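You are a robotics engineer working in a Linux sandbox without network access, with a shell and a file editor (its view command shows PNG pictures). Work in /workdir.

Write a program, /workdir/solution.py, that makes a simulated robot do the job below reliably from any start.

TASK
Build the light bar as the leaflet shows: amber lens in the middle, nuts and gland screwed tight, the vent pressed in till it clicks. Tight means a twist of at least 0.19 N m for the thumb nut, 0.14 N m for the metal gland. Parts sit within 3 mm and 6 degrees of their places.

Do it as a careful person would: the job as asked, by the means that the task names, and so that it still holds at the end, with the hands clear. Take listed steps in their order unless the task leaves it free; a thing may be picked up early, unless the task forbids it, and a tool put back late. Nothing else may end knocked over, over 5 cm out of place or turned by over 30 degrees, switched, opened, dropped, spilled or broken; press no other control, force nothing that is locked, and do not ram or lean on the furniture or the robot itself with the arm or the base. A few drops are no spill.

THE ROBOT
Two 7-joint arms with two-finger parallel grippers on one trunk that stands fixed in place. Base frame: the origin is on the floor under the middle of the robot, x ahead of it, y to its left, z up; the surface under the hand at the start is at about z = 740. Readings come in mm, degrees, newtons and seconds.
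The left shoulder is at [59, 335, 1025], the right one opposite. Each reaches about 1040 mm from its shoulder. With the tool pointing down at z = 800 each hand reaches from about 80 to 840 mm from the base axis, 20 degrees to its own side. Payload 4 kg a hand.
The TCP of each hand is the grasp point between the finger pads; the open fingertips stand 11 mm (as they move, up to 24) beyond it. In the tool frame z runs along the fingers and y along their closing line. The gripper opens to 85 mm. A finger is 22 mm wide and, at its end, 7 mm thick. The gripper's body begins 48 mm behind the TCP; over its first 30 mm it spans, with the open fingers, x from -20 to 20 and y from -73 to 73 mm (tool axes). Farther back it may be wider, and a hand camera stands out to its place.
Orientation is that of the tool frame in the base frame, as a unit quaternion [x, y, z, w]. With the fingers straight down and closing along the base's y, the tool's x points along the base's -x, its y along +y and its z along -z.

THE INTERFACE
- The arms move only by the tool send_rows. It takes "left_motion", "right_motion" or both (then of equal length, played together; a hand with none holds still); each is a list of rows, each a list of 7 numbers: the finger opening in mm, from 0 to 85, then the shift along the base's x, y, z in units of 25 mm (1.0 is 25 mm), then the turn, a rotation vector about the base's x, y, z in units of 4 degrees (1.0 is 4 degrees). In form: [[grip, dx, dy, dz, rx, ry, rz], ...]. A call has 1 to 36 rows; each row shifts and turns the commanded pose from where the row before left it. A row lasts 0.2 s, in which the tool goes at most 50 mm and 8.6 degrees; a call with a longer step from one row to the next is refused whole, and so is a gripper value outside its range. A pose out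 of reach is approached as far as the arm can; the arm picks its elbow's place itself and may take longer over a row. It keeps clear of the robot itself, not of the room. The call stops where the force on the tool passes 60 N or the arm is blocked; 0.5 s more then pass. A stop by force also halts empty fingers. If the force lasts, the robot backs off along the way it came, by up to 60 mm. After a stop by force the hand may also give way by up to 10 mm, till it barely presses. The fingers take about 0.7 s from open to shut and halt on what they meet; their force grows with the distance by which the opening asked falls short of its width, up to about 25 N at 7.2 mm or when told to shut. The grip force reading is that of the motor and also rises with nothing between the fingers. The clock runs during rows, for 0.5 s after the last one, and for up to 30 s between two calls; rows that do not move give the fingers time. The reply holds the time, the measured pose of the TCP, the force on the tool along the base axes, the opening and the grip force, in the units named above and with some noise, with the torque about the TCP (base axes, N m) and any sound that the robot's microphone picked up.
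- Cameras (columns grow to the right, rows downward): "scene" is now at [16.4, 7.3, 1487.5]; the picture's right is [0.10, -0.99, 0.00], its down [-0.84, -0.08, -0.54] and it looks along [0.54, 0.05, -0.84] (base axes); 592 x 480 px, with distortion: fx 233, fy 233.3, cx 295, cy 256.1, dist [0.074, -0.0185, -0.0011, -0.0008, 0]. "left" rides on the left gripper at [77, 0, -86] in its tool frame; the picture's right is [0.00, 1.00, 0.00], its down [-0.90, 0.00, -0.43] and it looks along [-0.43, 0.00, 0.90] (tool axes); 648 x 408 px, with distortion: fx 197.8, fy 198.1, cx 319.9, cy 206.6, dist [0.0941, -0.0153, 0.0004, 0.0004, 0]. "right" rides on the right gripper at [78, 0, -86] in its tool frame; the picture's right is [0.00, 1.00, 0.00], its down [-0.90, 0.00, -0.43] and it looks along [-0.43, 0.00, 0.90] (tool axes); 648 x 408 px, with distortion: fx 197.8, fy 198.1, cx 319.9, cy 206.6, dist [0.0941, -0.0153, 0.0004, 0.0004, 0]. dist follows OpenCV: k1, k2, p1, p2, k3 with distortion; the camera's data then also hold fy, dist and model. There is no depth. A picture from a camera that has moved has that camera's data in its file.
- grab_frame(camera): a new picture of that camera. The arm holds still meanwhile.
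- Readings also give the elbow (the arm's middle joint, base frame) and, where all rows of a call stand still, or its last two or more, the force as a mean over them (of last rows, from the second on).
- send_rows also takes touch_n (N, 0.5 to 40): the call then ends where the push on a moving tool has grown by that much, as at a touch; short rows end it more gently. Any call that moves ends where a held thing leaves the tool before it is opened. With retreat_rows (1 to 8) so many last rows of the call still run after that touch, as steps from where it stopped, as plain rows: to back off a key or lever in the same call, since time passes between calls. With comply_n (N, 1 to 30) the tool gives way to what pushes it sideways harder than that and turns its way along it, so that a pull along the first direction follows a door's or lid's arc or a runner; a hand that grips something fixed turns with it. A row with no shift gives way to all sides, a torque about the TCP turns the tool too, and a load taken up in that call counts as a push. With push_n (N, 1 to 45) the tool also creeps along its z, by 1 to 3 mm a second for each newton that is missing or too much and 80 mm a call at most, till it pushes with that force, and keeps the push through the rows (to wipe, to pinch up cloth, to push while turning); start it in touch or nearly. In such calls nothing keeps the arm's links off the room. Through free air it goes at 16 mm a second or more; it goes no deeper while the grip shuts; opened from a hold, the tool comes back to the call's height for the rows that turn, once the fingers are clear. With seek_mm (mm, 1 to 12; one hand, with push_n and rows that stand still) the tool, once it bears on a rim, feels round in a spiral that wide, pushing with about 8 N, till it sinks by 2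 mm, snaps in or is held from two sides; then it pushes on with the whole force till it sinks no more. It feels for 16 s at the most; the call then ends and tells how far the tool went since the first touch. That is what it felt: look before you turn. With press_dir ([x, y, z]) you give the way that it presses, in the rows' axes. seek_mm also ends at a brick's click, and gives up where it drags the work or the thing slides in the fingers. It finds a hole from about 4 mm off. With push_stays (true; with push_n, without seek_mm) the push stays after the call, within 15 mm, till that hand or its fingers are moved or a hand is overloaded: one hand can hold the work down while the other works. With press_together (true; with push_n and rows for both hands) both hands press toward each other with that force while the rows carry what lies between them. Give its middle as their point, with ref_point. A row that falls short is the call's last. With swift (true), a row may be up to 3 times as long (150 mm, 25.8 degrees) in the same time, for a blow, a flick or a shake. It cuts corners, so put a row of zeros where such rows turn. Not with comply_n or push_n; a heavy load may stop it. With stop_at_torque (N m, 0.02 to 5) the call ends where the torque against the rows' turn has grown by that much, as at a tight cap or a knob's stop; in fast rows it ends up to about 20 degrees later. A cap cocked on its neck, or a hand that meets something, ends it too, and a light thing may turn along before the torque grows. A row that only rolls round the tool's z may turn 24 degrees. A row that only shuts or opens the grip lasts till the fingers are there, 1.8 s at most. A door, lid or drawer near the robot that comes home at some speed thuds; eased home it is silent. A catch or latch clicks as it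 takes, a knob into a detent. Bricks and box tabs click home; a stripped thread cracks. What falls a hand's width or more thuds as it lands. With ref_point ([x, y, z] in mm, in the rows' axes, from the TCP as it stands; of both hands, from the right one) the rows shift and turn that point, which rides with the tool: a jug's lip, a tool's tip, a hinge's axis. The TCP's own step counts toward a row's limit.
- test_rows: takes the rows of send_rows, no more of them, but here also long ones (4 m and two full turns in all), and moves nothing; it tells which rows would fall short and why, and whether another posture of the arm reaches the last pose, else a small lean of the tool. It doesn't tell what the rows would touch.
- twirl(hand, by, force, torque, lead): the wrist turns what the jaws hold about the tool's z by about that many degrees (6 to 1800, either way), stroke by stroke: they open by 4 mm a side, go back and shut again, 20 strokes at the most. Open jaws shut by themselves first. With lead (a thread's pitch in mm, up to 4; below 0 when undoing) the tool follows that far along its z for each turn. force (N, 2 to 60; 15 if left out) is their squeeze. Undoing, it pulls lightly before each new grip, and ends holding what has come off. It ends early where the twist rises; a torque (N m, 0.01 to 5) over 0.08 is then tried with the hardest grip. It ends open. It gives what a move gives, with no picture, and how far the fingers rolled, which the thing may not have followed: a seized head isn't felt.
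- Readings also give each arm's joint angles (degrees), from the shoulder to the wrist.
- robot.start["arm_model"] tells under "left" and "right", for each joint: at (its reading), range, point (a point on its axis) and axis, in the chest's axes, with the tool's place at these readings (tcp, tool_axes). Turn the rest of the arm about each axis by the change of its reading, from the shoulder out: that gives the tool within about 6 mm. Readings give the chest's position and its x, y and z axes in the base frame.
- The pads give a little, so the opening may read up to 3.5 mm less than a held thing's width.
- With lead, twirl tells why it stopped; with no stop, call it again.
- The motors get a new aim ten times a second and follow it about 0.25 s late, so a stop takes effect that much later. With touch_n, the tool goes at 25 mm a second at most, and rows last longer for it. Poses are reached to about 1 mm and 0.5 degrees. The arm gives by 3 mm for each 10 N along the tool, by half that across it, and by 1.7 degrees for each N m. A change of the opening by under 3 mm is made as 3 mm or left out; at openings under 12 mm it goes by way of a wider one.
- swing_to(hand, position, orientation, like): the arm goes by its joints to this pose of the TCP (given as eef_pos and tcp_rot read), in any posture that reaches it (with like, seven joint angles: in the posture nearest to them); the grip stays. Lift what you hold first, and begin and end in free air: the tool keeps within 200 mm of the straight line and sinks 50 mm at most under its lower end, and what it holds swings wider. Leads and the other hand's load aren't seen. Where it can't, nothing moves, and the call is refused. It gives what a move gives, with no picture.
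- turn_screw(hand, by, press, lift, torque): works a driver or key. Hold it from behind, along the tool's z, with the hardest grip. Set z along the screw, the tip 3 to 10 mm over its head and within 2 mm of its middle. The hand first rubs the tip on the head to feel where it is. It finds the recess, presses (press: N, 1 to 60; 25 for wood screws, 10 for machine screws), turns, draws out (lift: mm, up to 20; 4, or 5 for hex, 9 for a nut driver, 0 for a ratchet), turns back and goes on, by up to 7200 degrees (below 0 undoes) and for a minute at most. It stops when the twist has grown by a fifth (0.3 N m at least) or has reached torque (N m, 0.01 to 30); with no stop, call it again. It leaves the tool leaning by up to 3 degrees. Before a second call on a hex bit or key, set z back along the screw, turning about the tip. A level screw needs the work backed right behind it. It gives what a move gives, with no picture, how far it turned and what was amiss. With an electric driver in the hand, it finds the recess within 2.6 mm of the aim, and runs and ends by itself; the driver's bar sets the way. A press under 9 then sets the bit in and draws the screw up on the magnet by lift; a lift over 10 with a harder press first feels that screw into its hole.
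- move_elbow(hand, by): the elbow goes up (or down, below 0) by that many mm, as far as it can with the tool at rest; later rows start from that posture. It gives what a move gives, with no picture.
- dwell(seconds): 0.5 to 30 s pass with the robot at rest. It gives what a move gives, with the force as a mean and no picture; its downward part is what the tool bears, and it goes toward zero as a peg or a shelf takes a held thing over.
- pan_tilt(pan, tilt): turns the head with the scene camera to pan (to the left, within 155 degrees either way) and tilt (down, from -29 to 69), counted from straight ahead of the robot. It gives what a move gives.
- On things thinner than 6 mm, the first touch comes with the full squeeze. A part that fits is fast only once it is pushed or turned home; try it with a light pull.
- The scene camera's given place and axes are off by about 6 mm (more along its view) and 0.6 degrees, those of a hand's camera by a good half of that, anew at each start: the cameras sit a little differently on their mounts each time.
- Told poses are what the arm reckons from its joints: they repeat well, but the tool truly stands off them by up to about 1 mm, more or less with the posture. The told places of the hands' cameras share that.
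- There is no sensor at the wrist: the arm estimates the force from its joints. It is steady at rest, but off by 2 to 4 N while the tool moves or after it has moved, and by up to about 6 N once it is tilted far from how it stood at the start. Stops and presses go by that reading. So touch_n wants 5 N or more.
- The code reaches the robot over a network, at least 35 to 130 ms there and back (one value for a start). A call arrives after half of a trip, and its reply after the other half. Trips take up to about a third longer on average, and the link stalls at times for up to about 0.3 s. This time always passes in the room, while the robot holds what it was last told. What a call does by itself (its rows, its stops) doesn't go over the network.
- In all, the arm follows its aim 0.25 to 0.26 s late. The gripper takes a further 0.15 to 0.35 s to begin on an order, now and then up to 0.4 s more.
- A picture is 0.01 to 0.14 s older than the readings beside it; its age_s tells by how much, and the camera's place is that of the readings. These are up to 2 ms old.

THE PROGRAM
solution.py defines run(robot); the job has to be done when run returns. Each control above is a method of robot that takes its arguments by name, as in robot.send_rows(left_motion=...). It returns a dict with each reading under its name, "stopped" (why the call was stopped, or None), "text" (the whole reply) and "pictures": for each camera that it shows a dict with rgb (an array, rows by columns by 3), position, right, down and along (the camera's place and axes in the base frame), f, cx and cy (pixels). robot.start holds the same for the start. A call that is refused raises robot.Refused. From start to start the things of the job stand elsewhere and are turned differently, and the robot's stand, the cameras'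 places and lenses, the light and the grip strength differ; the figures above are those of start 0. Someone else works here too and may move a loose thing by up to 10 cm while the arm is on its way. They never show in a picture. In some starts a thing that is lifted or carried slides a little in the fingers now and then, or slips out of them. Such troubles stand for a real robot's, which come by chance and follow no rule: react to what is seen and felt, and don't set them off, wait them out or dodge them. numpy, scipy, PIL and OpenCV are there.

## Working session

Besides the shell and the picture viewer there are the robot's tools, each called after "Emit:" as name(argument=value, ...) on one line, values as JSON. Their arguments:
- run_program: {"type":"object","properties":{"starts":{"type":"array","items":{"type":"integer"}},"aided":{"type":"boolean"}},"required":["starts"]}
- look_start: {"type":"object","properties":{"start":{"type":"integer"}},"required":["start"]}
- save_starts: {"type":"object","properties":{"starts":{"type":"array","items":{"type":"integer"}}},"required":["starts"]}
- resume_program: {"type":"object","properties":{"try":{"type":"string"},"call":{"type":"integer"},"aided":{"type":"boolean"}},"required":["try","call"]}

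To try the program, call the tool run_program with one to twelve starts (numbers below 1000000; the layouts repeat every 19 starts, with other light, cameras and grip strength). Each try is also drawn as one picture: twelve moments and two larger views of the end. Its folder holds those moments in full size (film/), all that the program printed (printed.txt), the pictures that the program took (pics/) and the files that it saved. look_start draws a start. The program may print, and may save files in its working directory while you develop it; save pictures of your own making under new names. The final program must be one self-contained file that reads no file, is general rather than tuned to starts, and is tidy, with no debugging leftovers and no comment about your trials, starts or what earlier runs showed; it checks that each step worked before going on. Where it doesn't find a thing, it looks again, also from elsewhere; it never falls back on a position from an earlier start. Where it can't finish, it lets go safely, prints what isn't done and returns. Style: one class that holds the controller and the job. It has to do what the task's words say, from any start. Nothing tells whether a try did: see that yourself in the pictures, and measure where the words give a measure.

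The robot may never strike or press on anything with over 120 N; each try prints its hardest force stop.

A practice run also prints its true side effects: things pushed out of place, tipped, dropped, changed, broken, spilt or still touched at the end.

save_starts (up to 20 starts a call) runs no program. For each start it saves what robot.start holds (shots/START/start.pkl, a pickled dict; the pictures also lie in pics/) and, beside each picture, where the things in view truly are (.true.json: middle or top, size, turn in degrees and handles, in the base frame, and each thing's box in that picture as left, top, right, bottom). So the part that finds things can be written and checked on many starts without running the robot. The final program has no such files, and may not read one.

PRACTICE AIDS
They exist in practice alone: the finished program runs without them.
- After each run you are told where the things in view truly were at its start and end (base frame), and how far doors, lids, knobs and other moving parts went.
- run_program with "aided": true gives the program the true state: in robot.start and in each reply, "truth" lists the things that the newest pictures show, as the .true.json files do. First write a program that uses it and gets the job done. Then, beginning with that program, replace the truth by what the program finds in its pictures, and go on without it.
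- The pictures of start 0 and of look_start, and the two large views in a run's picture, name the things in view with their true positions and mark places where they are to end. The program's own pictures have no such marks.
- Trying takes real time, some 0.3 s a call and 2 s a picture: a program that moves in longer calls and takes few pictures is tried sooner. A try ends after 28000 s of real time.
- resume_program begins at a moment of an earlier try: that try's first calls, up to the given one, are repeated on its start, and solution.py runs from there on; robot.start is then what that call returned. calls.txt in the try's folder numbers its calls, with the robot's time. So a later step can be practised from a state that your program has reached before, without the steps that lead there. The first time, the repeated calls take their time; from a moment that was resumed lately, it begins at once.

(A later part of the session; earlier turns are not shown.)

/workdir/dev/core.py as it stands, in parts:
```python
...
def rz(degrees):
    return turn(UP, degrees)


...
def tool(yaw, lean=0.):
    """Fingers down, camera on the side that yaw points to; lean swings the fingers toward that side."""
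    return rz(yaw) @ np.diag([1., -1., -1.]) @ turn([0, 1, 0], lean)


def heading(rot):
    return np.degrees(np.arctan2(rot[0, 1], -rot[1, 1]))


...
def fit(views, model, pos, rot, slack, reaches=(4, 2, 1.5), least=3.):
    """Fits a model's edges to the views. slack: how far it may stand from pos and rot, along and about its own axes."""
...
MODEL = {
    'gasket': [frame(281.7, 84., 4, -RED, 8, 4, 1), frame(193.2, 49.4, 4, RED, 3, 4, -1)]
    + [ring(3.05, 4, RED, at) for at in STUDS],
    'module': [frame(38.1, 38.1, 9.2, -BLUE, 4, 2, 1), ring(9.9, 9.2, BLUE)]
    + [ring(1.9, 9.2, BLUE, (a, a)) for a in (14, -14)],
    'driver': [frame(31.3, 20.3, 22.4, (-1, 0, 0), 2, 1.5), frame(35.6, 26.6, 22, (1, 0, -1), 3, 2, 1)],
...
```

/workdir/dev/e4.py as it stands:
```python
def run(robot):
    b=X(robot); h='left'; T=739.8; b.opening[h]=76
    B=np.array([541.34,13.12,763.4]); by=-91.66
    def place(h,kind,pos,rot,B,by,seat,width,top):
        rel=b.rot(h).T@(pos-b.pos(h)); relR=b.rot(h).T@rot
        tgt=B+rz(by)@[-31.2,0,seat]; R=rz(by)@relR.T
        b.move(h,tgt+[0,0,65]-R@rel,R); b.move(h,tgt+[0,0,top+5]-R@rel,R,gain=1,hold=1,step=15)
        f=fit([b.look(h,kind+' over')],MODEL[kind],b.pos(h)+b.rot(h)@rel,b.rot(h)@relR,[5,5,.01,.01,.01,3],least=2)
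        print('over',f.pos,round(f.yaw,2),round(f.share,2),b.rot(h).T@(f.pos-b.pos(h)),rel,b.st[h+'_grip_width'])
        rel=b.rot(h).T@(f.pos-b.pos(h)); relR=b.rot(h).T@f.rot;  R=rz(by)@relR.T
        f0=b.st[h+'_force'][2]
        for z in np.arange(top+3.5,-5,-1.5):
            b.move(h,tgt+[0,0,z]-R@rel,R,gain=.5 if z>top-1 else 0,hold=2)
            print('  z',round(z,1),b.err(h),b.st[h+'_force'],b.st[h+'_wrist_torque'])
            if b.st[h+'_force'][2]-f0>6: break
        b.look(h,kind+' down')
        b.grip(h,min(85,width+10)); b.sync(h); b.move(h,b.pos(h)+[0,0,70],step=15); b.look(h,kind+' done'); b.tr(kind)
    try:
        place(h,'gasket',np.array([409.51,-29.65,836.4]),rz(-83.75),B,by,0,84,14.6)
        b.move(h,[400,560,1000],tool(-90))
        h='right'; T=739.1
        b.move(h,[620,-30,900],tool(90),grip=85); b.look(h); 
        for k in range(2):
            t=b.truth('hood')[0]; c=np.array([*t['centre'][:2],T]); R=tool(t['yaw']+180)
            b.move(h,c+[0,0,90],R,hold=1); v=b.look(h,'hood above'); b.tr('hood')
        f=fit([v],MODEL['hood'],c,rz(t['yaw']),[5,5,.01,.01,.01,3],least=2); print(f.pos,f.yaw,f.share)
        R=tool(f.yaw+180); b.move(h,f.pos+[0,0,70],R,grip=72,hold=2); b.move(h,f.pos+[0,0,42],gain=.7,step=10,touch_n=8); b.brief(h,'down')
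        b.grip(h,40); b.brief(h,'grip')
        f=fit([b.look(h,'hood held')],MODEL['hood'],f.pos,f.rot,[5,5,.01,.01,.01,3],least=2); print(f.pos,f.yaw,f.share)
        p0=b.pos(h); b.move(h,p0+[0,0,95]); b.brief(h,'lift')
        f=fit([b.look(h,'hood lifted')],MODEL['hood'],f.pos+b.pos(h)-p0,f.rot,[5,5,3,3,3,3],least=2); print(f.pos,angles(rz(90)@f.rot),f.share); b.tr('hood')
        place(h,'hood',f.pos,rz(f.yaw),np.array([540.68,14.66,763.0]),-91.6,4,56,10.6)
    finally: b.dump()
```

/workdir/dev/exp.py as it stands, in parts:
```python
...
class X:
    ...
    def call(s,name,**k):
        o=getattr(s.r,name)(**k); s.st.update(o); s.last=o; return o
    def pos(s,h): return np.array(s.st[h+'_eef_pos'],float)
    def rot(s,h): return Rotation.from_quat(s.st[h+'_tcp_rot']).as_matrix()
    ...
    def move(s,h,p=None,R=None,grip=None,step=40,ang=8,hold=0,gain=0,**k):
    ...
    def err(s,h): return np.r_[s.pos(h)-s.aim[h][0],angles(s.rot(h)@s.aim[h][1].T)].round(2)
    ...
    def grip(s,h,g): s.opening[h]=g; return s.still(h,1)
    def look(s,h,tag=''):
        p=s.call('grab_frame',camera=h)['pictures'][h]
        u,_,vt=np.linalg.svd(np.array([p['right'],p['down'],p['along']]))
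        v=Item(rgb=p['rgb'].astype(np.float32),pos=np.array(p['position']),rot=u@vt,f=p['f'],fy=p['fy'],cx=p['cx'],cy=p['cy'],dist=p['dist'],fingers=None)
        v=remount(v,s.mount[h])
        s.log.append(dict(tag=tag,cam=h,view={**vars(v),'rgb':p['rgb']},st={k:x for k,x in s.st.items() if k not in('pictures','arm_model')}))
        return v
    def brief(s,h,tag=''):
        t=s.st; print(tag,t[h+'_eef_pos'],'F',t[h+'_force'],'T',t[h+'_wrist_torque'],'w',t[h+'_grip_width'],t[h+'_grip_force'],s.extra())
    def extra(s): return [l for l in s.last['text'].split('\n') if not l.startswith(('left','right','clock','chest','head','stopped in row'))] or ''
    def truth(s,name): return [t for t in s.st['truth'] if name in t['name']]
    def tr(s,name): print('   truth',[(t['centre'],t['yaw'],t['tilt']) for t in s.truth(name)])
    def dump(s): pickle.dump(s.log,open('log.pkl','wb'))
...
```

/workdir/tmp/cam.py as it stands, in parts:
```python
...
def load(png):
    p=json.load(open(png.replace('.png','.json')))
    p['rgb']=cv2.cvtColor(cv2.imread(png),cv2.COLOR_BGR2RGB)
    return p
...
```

```bash
cd /workdir; d=$(ls -d runs/* | tail -1); head -18 $d/printed.txt; cat > tmp/show.py <<'E'
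import pickle,sys,numpy as np,cv2
L=pickle.load(open(sys.argv[1]+'/log.pkl','rb'))
I=[int(a) for a in sys.argv[2:]] or range(len(L))
ims=[]
for i in I:
    im=np.ascontiguousarray(L[i]['view']['rgb'][::-1,::-1,::-1]).astype(np.uint8); cv2.putText(im,f"{i} {L[i]['tag']}",(5,20),0,.6,(0,255,0),2); ims.append(im)
n=3 if len(ims)>4 or len(ims)==3 else min(2,len(ims))
while len(ims)%n: ims.append(0*ims[0])
cv2.imwrite('/workdir/tmp/a.png',np.vstack([np.hstack(ims[j:j+n]) for j in range(0,len(ims),n)]))
E
python3 tmp/show.py $d 0 2 6 7 8 10
```

```text
over [541.75  44.1  783.1 ] -91.72 0.58 [-0.23  0.37 10.4 ] [-0.23  0.5  10.4 ] 84.0
  z 18.1 [-0.58 -0.29  0.7   0.01 -0.01 -0.06] [0.3, 0.5, -0.1] [-0.11, -0.01, 0.13]
  z 16.6 [-0.08 -0.49  0.6   0.01 -0.01 -0.06] [-1.0, 0.2, -0.2] [-0.15, -0.2, 0.19]
  z 15.1 [-0.18 -0.09  0.3   0.01 -0.01 -0.06] [-1.0, 1.2, 0.4] [-0.14, -0.28, 0.14]
  z 13.6 [ 0.02  0.01 -0.3   0.01 -0.01 -0.06] [-0.3, 0.7, -0.4] [-0.09, -0.13, 0.21]
  z 12.1 [-0.18 -0.19 -0.    0.01 -0.01 -0.06] [0.6, 0.1, -0.2] [0.02, 0.1, 0.17]
  z 10.6 [-0.28 -0.19  0.2  -0.07  0.07 -0.06] [-1.1, -0.2, 0.3] [0.02, -0.19, 0.22]
  z 9.1 [-0.28 -0.19  0.2   0.01 -0.01 -0.06] [-0.4, 0.6, -0.2] [-0.09, -0.04, 0.24]
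  z 7.6 [ 0.02 -0.19 -0.1  -0.07  0.07 -0.06] [-0.3, 0.8, -1.0] [-0.16, -0.05, 0.21]
  z 6.1 [ 0.32  0.01 -0.2  -0.07  0.07 -0.06] [0.6, 1.0, -1.1] [-0.17, 0.09, 0.24]
  z 4.6 [-0.08 -0.19 -0.3   0.02  0.47 -0.06] [0.5, 0.4, 0.1] [-0.11, 0.01, 0.31]
  z 3.1 [-0.08 -0.29 -0.2   0.02  0.47 -0.06] [-0.8, 0.8, 0.0] [-0.19, -0.16, 0.28]
  z 1.6 [ 0.02 -0.19  0.4   0.02  0.47 -0.06] [-0.4, 0.6, -0.7] [-0.07, -0.12, 0.24]
  z 0.1 [ 0.22 -0.29  1.6  -0.07  0.23 -0.06] [-2.2, 1.0, 3.9] [-0.04, -0.33, 0.25]
  z -1.4 [ 0.22 -0.29  3.    0.01  0.15 -0.06] [-3.0, 1.6, 5.8] [-0.03, -0.34, 0.22]
   truth [([543.0, 45.0, 766.0], -92.0, 0)]
   truth [([686.0, -15.0, 761.0], -90.0, 0)]
   truth [([686.0, -15.0, 761.0], -90.0, 0)]
```

View /workdir/tmp/a.png

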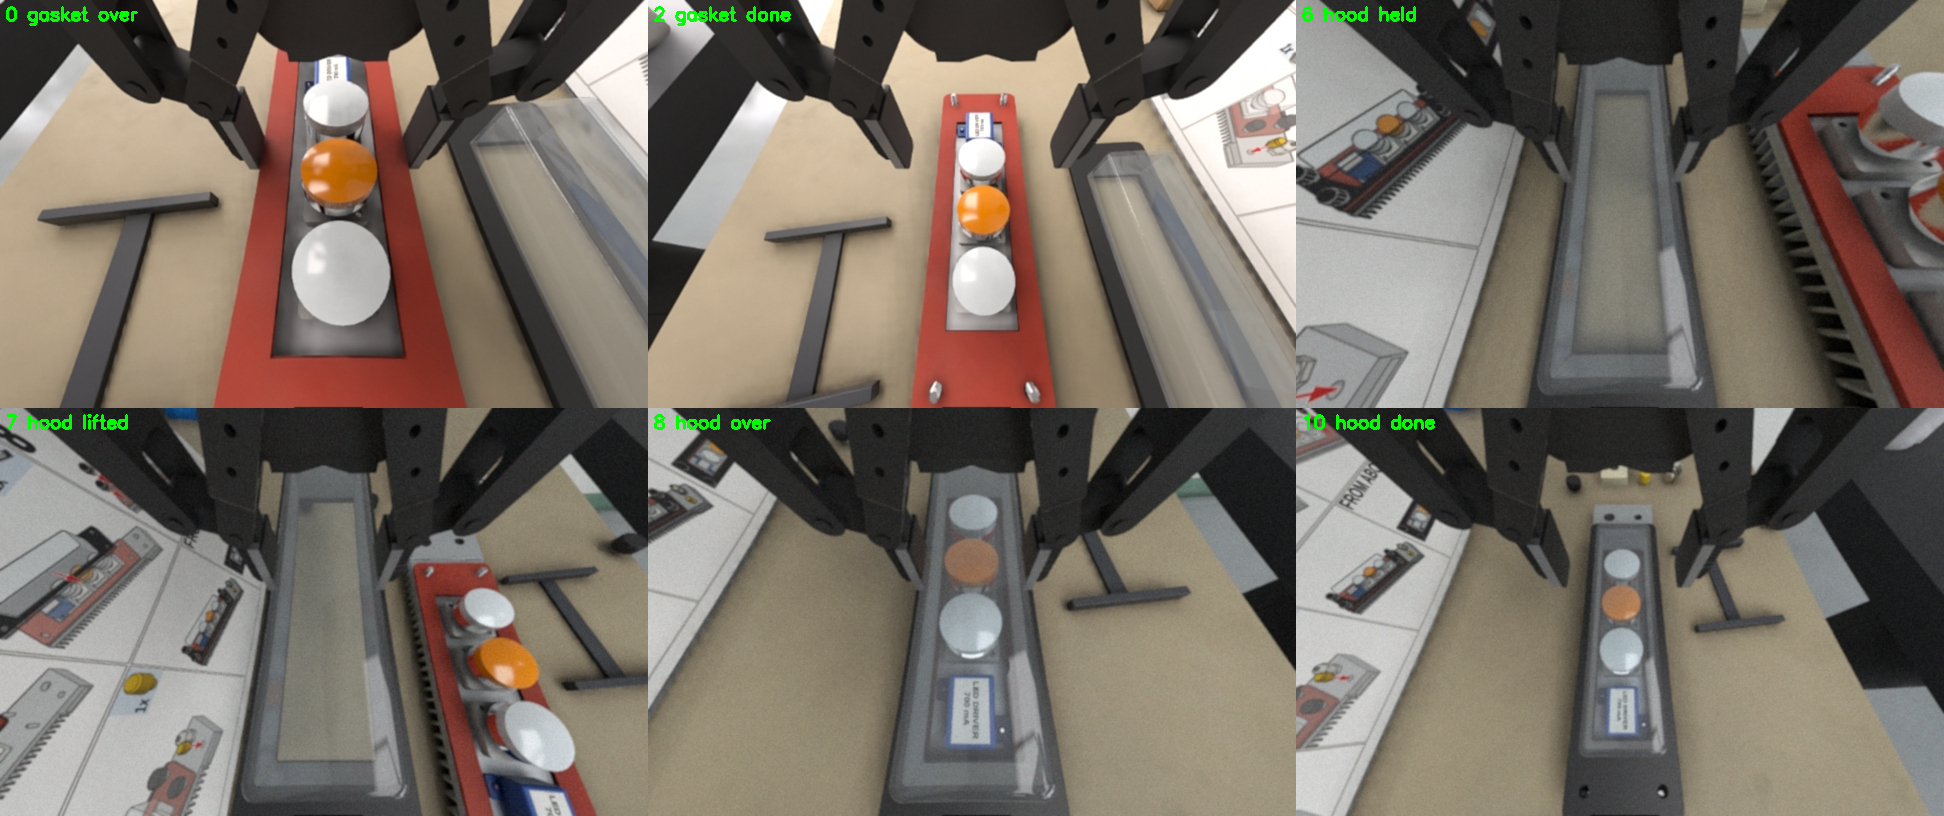

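```bash
cd /workdir; sed -n 310,322p runs/011_start0/calls.txt | tr '\n' ';'; python3 - <<'E'
s=open('dev/e4.py').read()
s=s.replace("        place(h,'gasket',np.array([409.51,-29.65,836.4]),rz(-83.75),B,by,0,84,14.6)\n","").replace("b.opening[h]=76","")
s=s.replace("b.move(h,f.pos+[0,0,70],R,grip=72,hold=2); b.move(h,f.pos+[0,0,42]","b.move(h,f.pos+[0,0,70]+R[:,0]*28,R,grip=72,hold=2); b.move(h,f.pos+[0,0,42]+R[:,0]*28")
s=s.replace("b.move(h,c+[0,0,90],R,hold=1)","b.move(h,c+[0,0,90]+R[:,0]*28,R,hold=1)")
s=s.replace("print('  z',round(z,1),b.err(h),b.st[h+'_force'],b.st[h+'_wrist_torque'])","print('  z',round(z,1),b.err(h),b.st[h+'_force']) if b.st[h+'_force'][2]-f0>1.5 else 0")
s=s.replace("    finally","""        B=np.array([540.68,14.66,763.0]); by=-91.6
        t=min(b.truth('nut'),key=lambda t:abs(t['centre'][0]-618)); c=np.array([*t['centre'][:2],T]); R=tool(0)
        b.move(h,c+[-77,0,130],R,grip=40); b.move(h,c+[-77,0,75],R,hold=1)
        f=fit([b.look(h,'nut above')],MODEL['nut'],c,np.eye(3),[5,5,.01,.01,.01,.01]); print('nut',f.pos,f.share)
        g=f.pos+[0,0,8+24.3]; b.move(h,g+[0,0,30]); b.move(h,g+[0,0,3],gain=1); b.move(h,g,gain=.7); b.grip(h,14); b.brief(h,'grip')
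        rel=b.rot(h).T@(f.pos-b.pos(h)); b.move(h,g+[0,0,80])
        f=fit([b.look(h,'nut held')],MODEL['nut'],b.pos(h)+b.rot(h)@rel,np.eye(3),[5,5,.01,.01,.01,.01]); print('nut',rel,b.rot(h).T@(f.pos-b.pos(h)),f.share)
        rel=b.rot(h).T@(f.pos-b.pos(h))
        tgt=B+rz(by)@[-31.2+124.85,-28,14.6]; R=tool(-90)
        b.move(h,tgt+[0,0,45]-R@rel,R); b.move(h,tgt+[0,0,6]-R@rel,R,gain=1,hold=1); b.look(h,'nut over'); f0=b.st[h+'_force'][2]
        for z in np.arange(4.5,-9,-1.5):
            b.move(h,tgt+[0,0,z]-R@rel,R,gain=.5 if z>0 else 0,hold=2)
            print('  z',round(z,1),b.err(h),b.st[h+'_force'],b.extra())
            if b.st[h+'_force'][2]-f0>5: break
        b.look(h,'nut down'); b.tr('nut')
    finally""")
open('dev/e5.py','w').write(s)
E
cat dev/core.py dev/exp.py dev/e5.py > solution.py
```

```text
310 336.3 s grab_frame;311 338.0 s send_rows;312 339.5 s send_rows;313 339.6 s grab_frame;314 343.7 s send_rows;315 348.0 s send_rows;316 348.0 s grab_frame;317 349.4 s send_rows;318 349.5 s grab_frame;319 351.2 s send_rows;320 351.2 s grab_frame;321 352.5 s send_rows;322 354.1 s send_rows;
```

Emit:
resume_program(try="011_start0", call=313, aided=true)

```text
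start 0: the program ran to its end; ended at 403 s after 55 calls; force stops 0; side effects: lb nut0 is still touched; picture: runs/012_start0/film.png
truly, at the start (base frame, mm): finned lamp base middle [542.0, 15.0, 759.0], turned -92.0 degrees; potted driver middle [710.0, 231.0, 751.0], turned 23.0 degrees; led module middle [573.0, 434.0, 744.0], turned -170.0 degrees; reflector cup middle [637.0, 341.0, 752.0], turned -138.0 degrees; flood lens middle [558.0, 344.0, 749.0], turned -5.0 degrees; led module middle [475.0, 490.0, 744.0], turned 105.0 degrees; reflector cup middle [445.0, 236.0, 752.0], turned 176.0 degrees; amber lens middle [398.0, 379.0, 749.0], turned -50.0 degrees; led module middle [360.0, 303.0, 744.0], turned -23.0 degrees; reflector cup middle [636.0, 168.0, 752.0], turned -6.0 degrees; flood lens middle [642.0, 231.0, 749.0], turned 12.0 degrees; lamp gasket middle [411.0, -29.0, 754.0], turned -84.0 degrees; lamp hood middle [686.0, -15.0, 761.0], turned -90.0 degrees; thumb nut middle [618.0, -224.0, 749.0], turned -94.0 degrees; thumb nut middle [717.0, -226.0, 749.0], turned -122.0 degrees; thumb nut middle [317.0, -128.0, 749.0], turned 158.0 degrees
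truly, at the end (base frame, mm): finned lamp base middle [457.0, 14.0, 759.0], turned -91.0 degrees; potted driver middle [459.0, 118.0, 775.0], turned 89.0 degrees; led module middle [458.0, 71.0, 768.0], turned -91.0 degrees; reflector cup middle [459.0, 71.0, 778.0], turned 132.0 degrees; flood lens middle [459.0, 70.0, 794.0], turned -97.0 degrees; led module middle [457.0, 24.0, 768.0], turned 89.0 degrees; reflector cup middle [458.0, 24.0, 778.0], turned 85.0 degrees; amber lens middle [458.0, 24.0, 794.0], turned -142.0 degrees; led module middle [456.0, -23.0, 768.0], turned -91.0 degrees; flood lens middle [457.0, -23.0, 794.0], turned 10.0 degrees; lamp gasket middle [457.0, 45.0, 766.0], turned -91.0 degrees; lamp hood middle [546.0, 60.0, 761.0], turned -92.0 degrees; thumb nut middle [510.0, -77.0, 780.0], turned 176.0 degrees; thumb nut middle [717.0, -226.0, 749.0], turned -122.0 degrees; thumb nut middle [317.0, -128.0, 749.0], turned 158.0 degrees; thumb nut middle [375.0, -266.0, 749.0], turned 116.0 degrees
   truth [([682.0, 46.0, 761.0], -91.0, 0)]
   truth [([681.0, 63.0, 761.0], -91.0, 0)]
[679.35  48.24 739.1 ] -90.57287996382084 0.5971563981042654
down [676.7, 68.8, 780.2] F [0.2, -2.3, 0.2] T [0.56, -0.3, -0.14] w 72.0 0.0 
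grip [677.7, 68.7, 781.4] F [-1.2, -3.3, 0.6] T [0.37, -0.42, -0.23] w 56.0 24.7 
[676.83  48.3  739.1 ] -90.5230445515041 0.5211267605633803
lift [676.2, 66.8, 801.7] F [0.8, -0.4, -3.5] T [0.24, -0.22, -0.11] w 56.0 24.5 
[675.64  46.08 758.83] [-0.39 -0.13 -0.52] 0.5117370892018779
   truth [([677.0, 61.0, 781.0], -91.0, 0)]
over [538.62  45.75 781.7 ] -91.87 0.31 [-20.53  -0.92  42.83] [-20.79  -0.75  42.83] 56.0
  z 11.1 [-0.24 -0.6  -0.87 -0.15  0.17 -0.28] [-1.3, -0.6, -0.5]
  z 9.6 [-0.14 -0.4  -0.97 -0.15  0.17 -0.28] [-0.8, 0.2, -1.6]
  z 8.1 [ 0.06 -0.4  -0.17 -0.15  0.17 -0.28] [-0.6, 0.6, -1.5]
  z 3.6 [ 0.06 -0.4  -0.27 -0.15  0.17 -0.28] [0.1, 1.0, -0.9]
  z 2.1 [-0.04 -0.5  -0.27 -0.15  0.17 -0.28] [0.0, 0.8, -1.3]
  z 0.6 [ 0.06 -0.5  -0.17 -0.15  0.17 -0.28] [-0.6, 0.5, 0.1]
  z -2.4 [-0.04 -0.4  -0.27 -0.15  0.17 -0.28] [-0.8, -0.9, -1.4]
  z -3.9 [-0.14 -0.3  -0.07 -0.39  0.25 -0.28] [-0.6, -0.2, -1.0]
   truth [([546.0, 60.0, 761.0], -92.0, 0)]
nut [ 616.62 -223.44  739.1 ] 0.7222222222222222
grip [616.2, -223.7, 772.1] F [-1.0, -2.1, -0.5] T [0.49, -0.46, 0.0] w 24.8 24.1 
nut [ 0.23 -0.19 33.  ] [ 1.15 -0.58 33.01] 0.9523809523809523
  z 4.5 [ 0.1   0.32  0.29  0.16  0.16 -0.16] [-1.6, -0.2, -0.2] 
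  z 3.0 [ 0.1  -0.68 -0.11  0.24 -0.24 -0.16] [0.2, -0.5, 0.9] 
  z 1.5 [ 0.1   0.22 -0.11 -0.32 -0.32  0.4 ] [-1.0, -1.4, -1.5] 
  z 0.0 [ 0.1   0.32  0.29 -0.32 -0.32  0.4 ] [-0.6, -1.7, -0.1] 
  z -1.5 [ 0.1   0.22 -0.11 -0.32 -0.32  0.4 ] [-1.0, -1.2, -0.5] 
  z -3.0 [ 0.2   0.22  0.19 -0.32 -0.32  0.4 ] [-1.3, -1.6, -0.7] 
  z -4.5 [-0.    0.42 -0.31 -0.32 -0.32  0.4 ] [-1.9, -1.3, 1.0] 
  z -6.0 [-0.1   0.42  0.49 -0.32 -0.32  0.4 ] [-1.0, -1.0, 0.6] 
  z -7.5 [-0.1   0.32 -0.41 -0.32 -0.32  0.4 ] [-1.0, -0.1, 1.3] 
   truth [([510.0, -77.0, 780.0], 176.0, 0), ([717.0, -226.0, 749.0], -122.0, 0), ([317.0, -128.0, 749.0], 158.0, 0), ([375.0, -266.0, 749.0], 116.0, 0)]
```

```bash
cd /workdir; tail -1 runs/011_start0/calls.txt; cat > dev/e6.py <<'E'
def run(robot):
    b=X(robot); h='right'; T=739.1
    B=np.array([540.68,14.66,763.0]); by=-91.6
    try:
        p=b.pos(h)-[0,0,70]; b.move(h,p+[0,0,1],step=15,grip=70); b.grip(h,45); b.move(h,p+[0,0,3]); b.move(h,p+[.3,2.3,3]); b.move(h,p+[.3,2.3,-14],step=1.5,touch_n=8); b.brief(h,'hood'); b.grip(h,70); b.move(h,p+[0,0,70]); b.look(h,'hood'); b.tr('hood')
        t=min(b.truth('nut'),key=lambda t:abs(t['centre'][0]-618)); c=np.array([*t['centre'][:2],T]); R=tool(0)
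        b.move(h,c+[-77,0,130],R,grip=40); b.move(h,c+[-77,0,75],R,hold=1)
        f=fit([b.look(h,'nut above')],MODEL['nut'],c,np.eye(3),[5,5,.01,.01,.01,.01]); print('nut',f.pos,f.share)
        g=f.pos+[0,0,8+24.3]; b.move(h,g+[0,0,30]); b.move(h,g+[0,0,3],gain=1); b.move(h,g,gain=.7); b.grip(h,14); b.brief(h,'grip')
        rel=b.rot(h).T@(f.pos-b.pos(h)); b.move(h,g+[0,0,80])
        f=fit([b.look(h,'nut held')],MODEL['nut'],b.pos(h)+b.rot(h)@rel,np.eye(3),[5,5,.01,.01,.01,.01]); print('nut',rel,b.rot(h).T@(f.pos-b.pos(h)),f.share)
        rel=b.rot(h).T@(f.pos-b.pos(h))*[1,1,1]-[.5,0,0]
        tgt=B+rz(by)@[-31.2+124.85,-28,14.6]; R=tool(-90)
        b.move(h,tgt+[0,0,45]-R@rel,R); b.move(h,tgt+[0,0,6]-R@rel,R,gain=1,hold=1); b.look(h,'nut over'); f0=b.st[h+'_force'][2]
        for z in np.arange(4.5,-9,-1.5):
            b.move(h,tgt+[0,0,z]-R@rel,R,gain=.5 if z>0 else 0,hold=2)
            print('  z',round(z,1),b.err(h),b.st[h+'_force'],b.extra())
            if b.st[h+'_force'][2]-f0>5: break
        b.look(h,'nut down'); b.tr('nut')
        for i in range(2):
            o=b.call('twirl',hand=h,by=720,force=15,torque=.25,lead=1.); b.brief(h,'twirl'); print(b.st[h+'_joint angles'],heading(b.rot(h)))
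            b.look(h,'twirled'); b.tr('nut'); b.tr('base')
    finally: b.dump()
E
cat dev/core.py dev/exp.py dev/e6.py > solution.py
```

```text
339 372.0 s grab_frame
```

Emit:
resume_program(try="011_start0", call=339, aided=true)

```text
start 0: the program ran to its end; ended at 411 s after 34 calls; force stops 0; side effects: none; picture: runs/013_start0/film.png
truly, at the start (base frame, mm): finned lamp base middle [542.0, 15.0, 759.0], turned -92.0 degrees; potted driver middle [710.0, 231.0, 751.0], turned 23.0 degrees; led module middle [573.0, 434.0, 744.0], turned -170.0 degrees; reflector cup middle [637.0, 341.0, 752.0], turned -138.0 degrees; flood lens middle [558.0, 344.0, 749.0], turned -5.0 degrees; led module middle [475.0, 490.0, 744.0], turned 105.0 degrees; reflector cup middle [445.0, 236.0, 752.0], turned 176.0 degrees; amber lens middle [398.0, 379.0, 749.0], turned -50.0 degrees; led module middle [360.0, 303.0, 744.0], turned -23.0 degrees; reflector cup middle [636.0, 168.0, 752.0], turned -6.0 degrees; flood lens middle [642.0, 231.0, 749.0], turned 12.0 degrees; lamp gasket middle [411.0, -29.0, 754.0], turned -84.0 degrees; lamp hood middle [686.0, -15.0, 761.0], turned -90.0 degrees; thumb nut middle [618.0, -224.0, 749.0], turned -94.0 degrees; thumb nut middle [717.0, -226.0, 749.0], turned -122.0 degrees; thumb nut middle [317.0, -128.0, 749.0], turned 158.0 degrees
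truly, at the end (base frame, mm): finned lamp base middle [542.0, 15.0, 759.0], turned -92.0 degrees; potted driver middle [545.0, 119.0, 775.0], turned 88.0 degrees; led module middle [544.0, 72.0, 768.0], turned -92.0 degrees; reflector cup middle [544.0, 71.0, 778.0], turned 131.0 degrees; flood lens middle [545.0, 71.0, 794.0], turned -97.0 degrees; led module middle [543.0, 25.0, 768.0], turned 88.0 degrees; reflector cup middle [543.0, 25.0, 778.0], turned 85.0 degrees; amber lens middle [544.0, 25.0, 794.0], turned -142.0 degrees; led module middle [541.0, -22.0, 768.0], turned -92.0 degrees; flood lens middle [542.0, -22.0, 794.0], turned 10.0 degrees; lamp gasket middle [543.0, 45.0, 766.0], turned -92.0 degrees; lamp hood middle [543.0, 45.0, 789.0], turned -92.0 degrees; thumb nut middle [677.0, -275.0, 749.0], turned -96.0 degrees; thumb nut middle [717.0, -226.0, 749.0], turned -122.0 degrees; thumb nut middle [317.0, -128.0, 749.0], turned 158.0 degrees; thumb nut middle [375.0, -266.0, 749.0], turned 116.0 degrees
hood [542.1, 45.4, 806.0] F [-0.3, 0.3, 0.6] T [0.28, -0.35, -0.01] w 56.0 24.9 
   truth [([543.0, 45.0, 789.0], -92.0, 0)]
nut [ 616.3  -223.78  739.1 ] 0.6944444444444444
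grip [616.0, -223.1, 770.9] F [-1.1, -2.1, 1.3] T [0.32, -0.26, -0.02] w 14.4 0.1 
nut [ 0.17  0.43 31.81] [-1.4   0.84 31.8 ] 0.19047619047619047
  z 4.5 [ 0.49  0.47  0.1   0.08 -0.08 -0.  ] [-0.3, -1.9, 0.0] 
  z 3.0 [-0.11 -0.13 -0.3   0.08 -0.08 -0.  ] [0.5, 0.6, 0.4] 
  z 1.5 [-0.01 -0.23 -0.1   0.08 -0.08 -0.  ] [-0.7, -0.7, -0.1] 
  z 0.0 [ 0.19 -0.43  0.    0.08 -0.08 -0.  ] [-1.3, -0.4, 0.2] 
  z -1.5 [ 0.29 -0.43 -0.4   0.08 -0.08 -0.  ] [-0.8, 0.4, -0.3] 
  z -3.0 [ 0.29 -0.43  0.1   0.08 -0.08 -0.  ] [-0.3, 0.5, 0.8] 
  z -4.5 [ 0.09 -0.13 -0.5   0.08 -0.08 -0.  ] [0.0, -1.4, 0.0] 
  z -6.0 [ 0.39 -0.33  0.2   0.08 -0.08 -0.  ] [-1.3, -0.9, 0.9] 
  z -7.5 [ 0.19 -0.53 -0.4   0.08 -0.08 -0.  ] [0.1, -0.9, 0.1] 
   truth [([677.0, -275.0, 749.0], -96.0, 0), ([717.0, -226.0, 749.0], -122.0, 0), ([317.0, -128.0, 749.0], 158.0, 0)]
twirl [511.1, -80.3, 801.8] F [-0.2, -0.7, 1.0] T [0.23, -0.28, 0.16] w 0.0 20.5 ['fingers rolled: 0.0', 'strokes: 0', 'stopped: the jaws are shut, and hold nothing']
[46.2, 45.8, 28.8, 91.3, -26.5, 49.9, -97.1] -89.67566740116312
   truth [([677.0, -275.0, 749.0], -96.0, 0), ([717.0, -226.0, 749.0], -122.0, 0), ([317.0, -128.0, 749.0], 158.0, 0), ([375.0, -266.0, 749.0], 116.0, 0)]
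   truth [([542.0, 15.0, 759.0], -92.0, 0)]
twirl [511.1, -80.3, 801.8] F [-0.2, -0.8, 1.2] T [0.27, -0.27, 0.16] w 0.0 19.6 ['fingers rolled: 0.0', 'strokes: 0', 'stopped: the jaws are shut, and hold nothing']
[46.2, 45.8, 28.8, 91.3, -26.5, 49.9, -97.1] -89.67566740116312
   truth [([677.0, -275.0, 749.0], -96.0, 0), ([717.0, -226.0, 749.0], -122.0, 0), ([317.0, -128.0, 749.0], 158.0, 0), ([375.0, -266.0, 749.0], 116.0, 0)]
   truth [([542.0, 15.0, 759.0], -92.0, 0)]
```

```bash
cd /workdir; tail -1 runs/013_start0/calls.txt; python3 - <<'E'
s=open('dev/e6.py').read()
a=s.index("        p=b.pos(h)-[0,0,70]"); e=s.index("        t=min(")
s=s[:a]+"        b.move(h,b.pos(h)+[0,0,70]); b.move(h,[600,-275,880],tool(0),grip=40); b.look(h)\n"+s[e:]
s=s.replace("-618","-677")
open('dev/e7.py','w').write(s)
E
cat dev/core.py dev/exp.py dev/e7.py > solution.py
```

```text
373 411.3 s grab_frame
```

Emit:
resume_program(try="013_start0", call=373, aided=true)

```text
start 0: the program ran to its end; ended at 485 s after 26 calls; force stops 0; side effects: none; picture: runs/014_start0/film.png
truly, at the start (base frame, mm): finned lamp base middle [542.0, 15.0, 759.0], turned -92.0 degrees; potted driver middle [710.0, 231.0, 751.0], turned 23.0 degrees; led module middle [573.0, 434.0, 744.0], turned -170.0 degrees; reflector cup middle [637.0, 341.0, 752.0], turned -138.0 degrees; flood lens middle [558.0, 344.0, 749.0], turned -5.0 degrees; led module middle [475.0, 490.0, 744.0], turned 105.0 degrees; reflector cup middle [445.0, 236.0, 752.0], turned 176.0 degrees; amber lens middle [398.0, 379.0, 749.0], turned -50.0 degrees; led module middle [360.0, 303.0, 744.0], turned -23.0 degrees; reflector cup middle [636.0, 168.0, 752.0], turned -6.0 degrees; flood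 lens middle [642.0, 231.0, 749.0], turned 12.0 degrees; lamp gasket middle [411.0, -29.0, 754.0], turned -84.0 degrees; lamp hood middle [686.0, -15.0, 761.0], turned -90.0 degrees; thumb nut middle [618.0, -224.0, 749.0], turned -94.0 degrees; thumb nut middle [717.0, -226.0, 749.0], turned -122.0 degrees; thumb nut middle [317.0, -128.0, 749.0], turned 158.0 degrees
truly, at the end (base frame, mm): finned lamp base middle [541.0, 39.0, 759.0], turned -94.0 degrees; potted driver middle [549.0, 142.0, 775.0], turned 86.0 degrees; led module middle [545.0, 95.0, 768.0], turned -94.0 degrees; reflector cup middle [545.0, 96.0, 778.0], turned 128.0 degrees; flood lens middle [545.0, 96.0, 794.0], turned -100.0 degrees; led module middle [542.0, 48.0, 768.0], turned 86.0 degrees; reflector cup middle [542.0, 48.0, 778.0], turned 81.0 degrees; amber lens middle [542.0, 48.0, 794.0], turned -146.0 degrees; led module middle [538.0, 2.0, 768.0], turned -94.0 degrees; reflector cup middle [538.0, 2.0, 778.0], turned -16.0 degrees; flood lens middle [538.0, 2.0, 794.0], turned 4.0 degrees; lamp gasket middle [544.0, 69.0, 766.0], turned -94.0 degrees; lamp hood middle [544.0, 70.0, 789.0], turned -94.0 degrees; thumb nut middle [506.0, -53.0, 787.0], turned 123.0 degrees; thumb nut middle [717.0, -226.0, 749.0], turned -122.0 degrees; thumb nut middle [317.0, -128.0, 749.0], turned 158.0 degrees
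nut [ 675.47 -274.78  739.1 ] 0.7777777777777778
grip [675.1, -274.8, 771.3] F [0.4, -0.5, 1.2] T [0.34, -0.11, -0.06] w 24.8 23.4 
nut [ 0.43  0.17 32.2 ] [ 1.22 -0.37 32.2 ] 0.9047619047619048
  z 4.5 [ 0.39 -0.15 -0.1  -0.    0.16 -0.16] [-0.2, -0.8, 1.0] 
  z 3.0 [ 0.39 -0.15  0.3  -0.    0.16 -0.16] [0.4, -0.3, -0.3] 
  z 1.5 [ 0.69 -0.35 -0.1  -0.    0.16 -0.16] [0.5, -0.3, -0.2] 
  z 0.0 [ 0.09 -0.15 -0.2  -0.08  0.24 -0.16] [1.7, -3.1, -1.4] 
  z -1.5 [ 0.09 -0.05  1.3  -0.08  0.24 -0.16] [0.1, -3.9, 1.7] 
  z -3.0 [ 0.09 -0.05  2.8  -0.08  0.24 -0.16] [-0.9, -4.8, 5.3] 
   truth [([510.0, -79.0, 787.0], 172.0, 0), ([717.0, -226.0, 749.0], -122.0, 0), ([317.0, -128.0, 749.0], 158.0, 0), ([375.0, -266.0, 749.0], 116.0, 0)]
twirl [507.3, -75.1, 817.4] F [-0.9, 0.4, -0.2] T [-0.03, -0.31, -0.08] w 0.0 20.8 ['fingers rolled: 72.0', 'strokes: 2', 'stopped: the grip shut on nothing']
[29.6, 42.0, 0.9, 89.9, -1.7, 48.2, -15.5] 12.285546885836707
   truth [([506.0, -53.0, 787.0], 123.0, 0), ([717.0, -226.0, 749.0], -122.0, 0), ([317.0, -128.0, 749.0], 158.0, 0)]
   truth [([541.0, 39.0, 759.0], -94.0, 0)]
twirl [507.3, -75.1, 817.4] F [-0.9, 0.4, -0.1] T [-0.05, -0.32, -0.07] w 0.0 20.1 ['fingers rolled: 0.0', 'strokes: 0', 'stopped: the jaws are shut, and hold nothing']
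[29.6, 42.0, 0.9, 89.9, -1.7, 48.2, -15.5] 12.285860814439333
   truth [([506.0, -53.0, 787.0], 123.0, 0), ([717.0, -226.0, 749.0], -122.0, 0), ([317.0, -128.0, 749.0], 158.0, 0)]
   truth [([541.0, 39.0, 759.0], -94.0, 0)]
```

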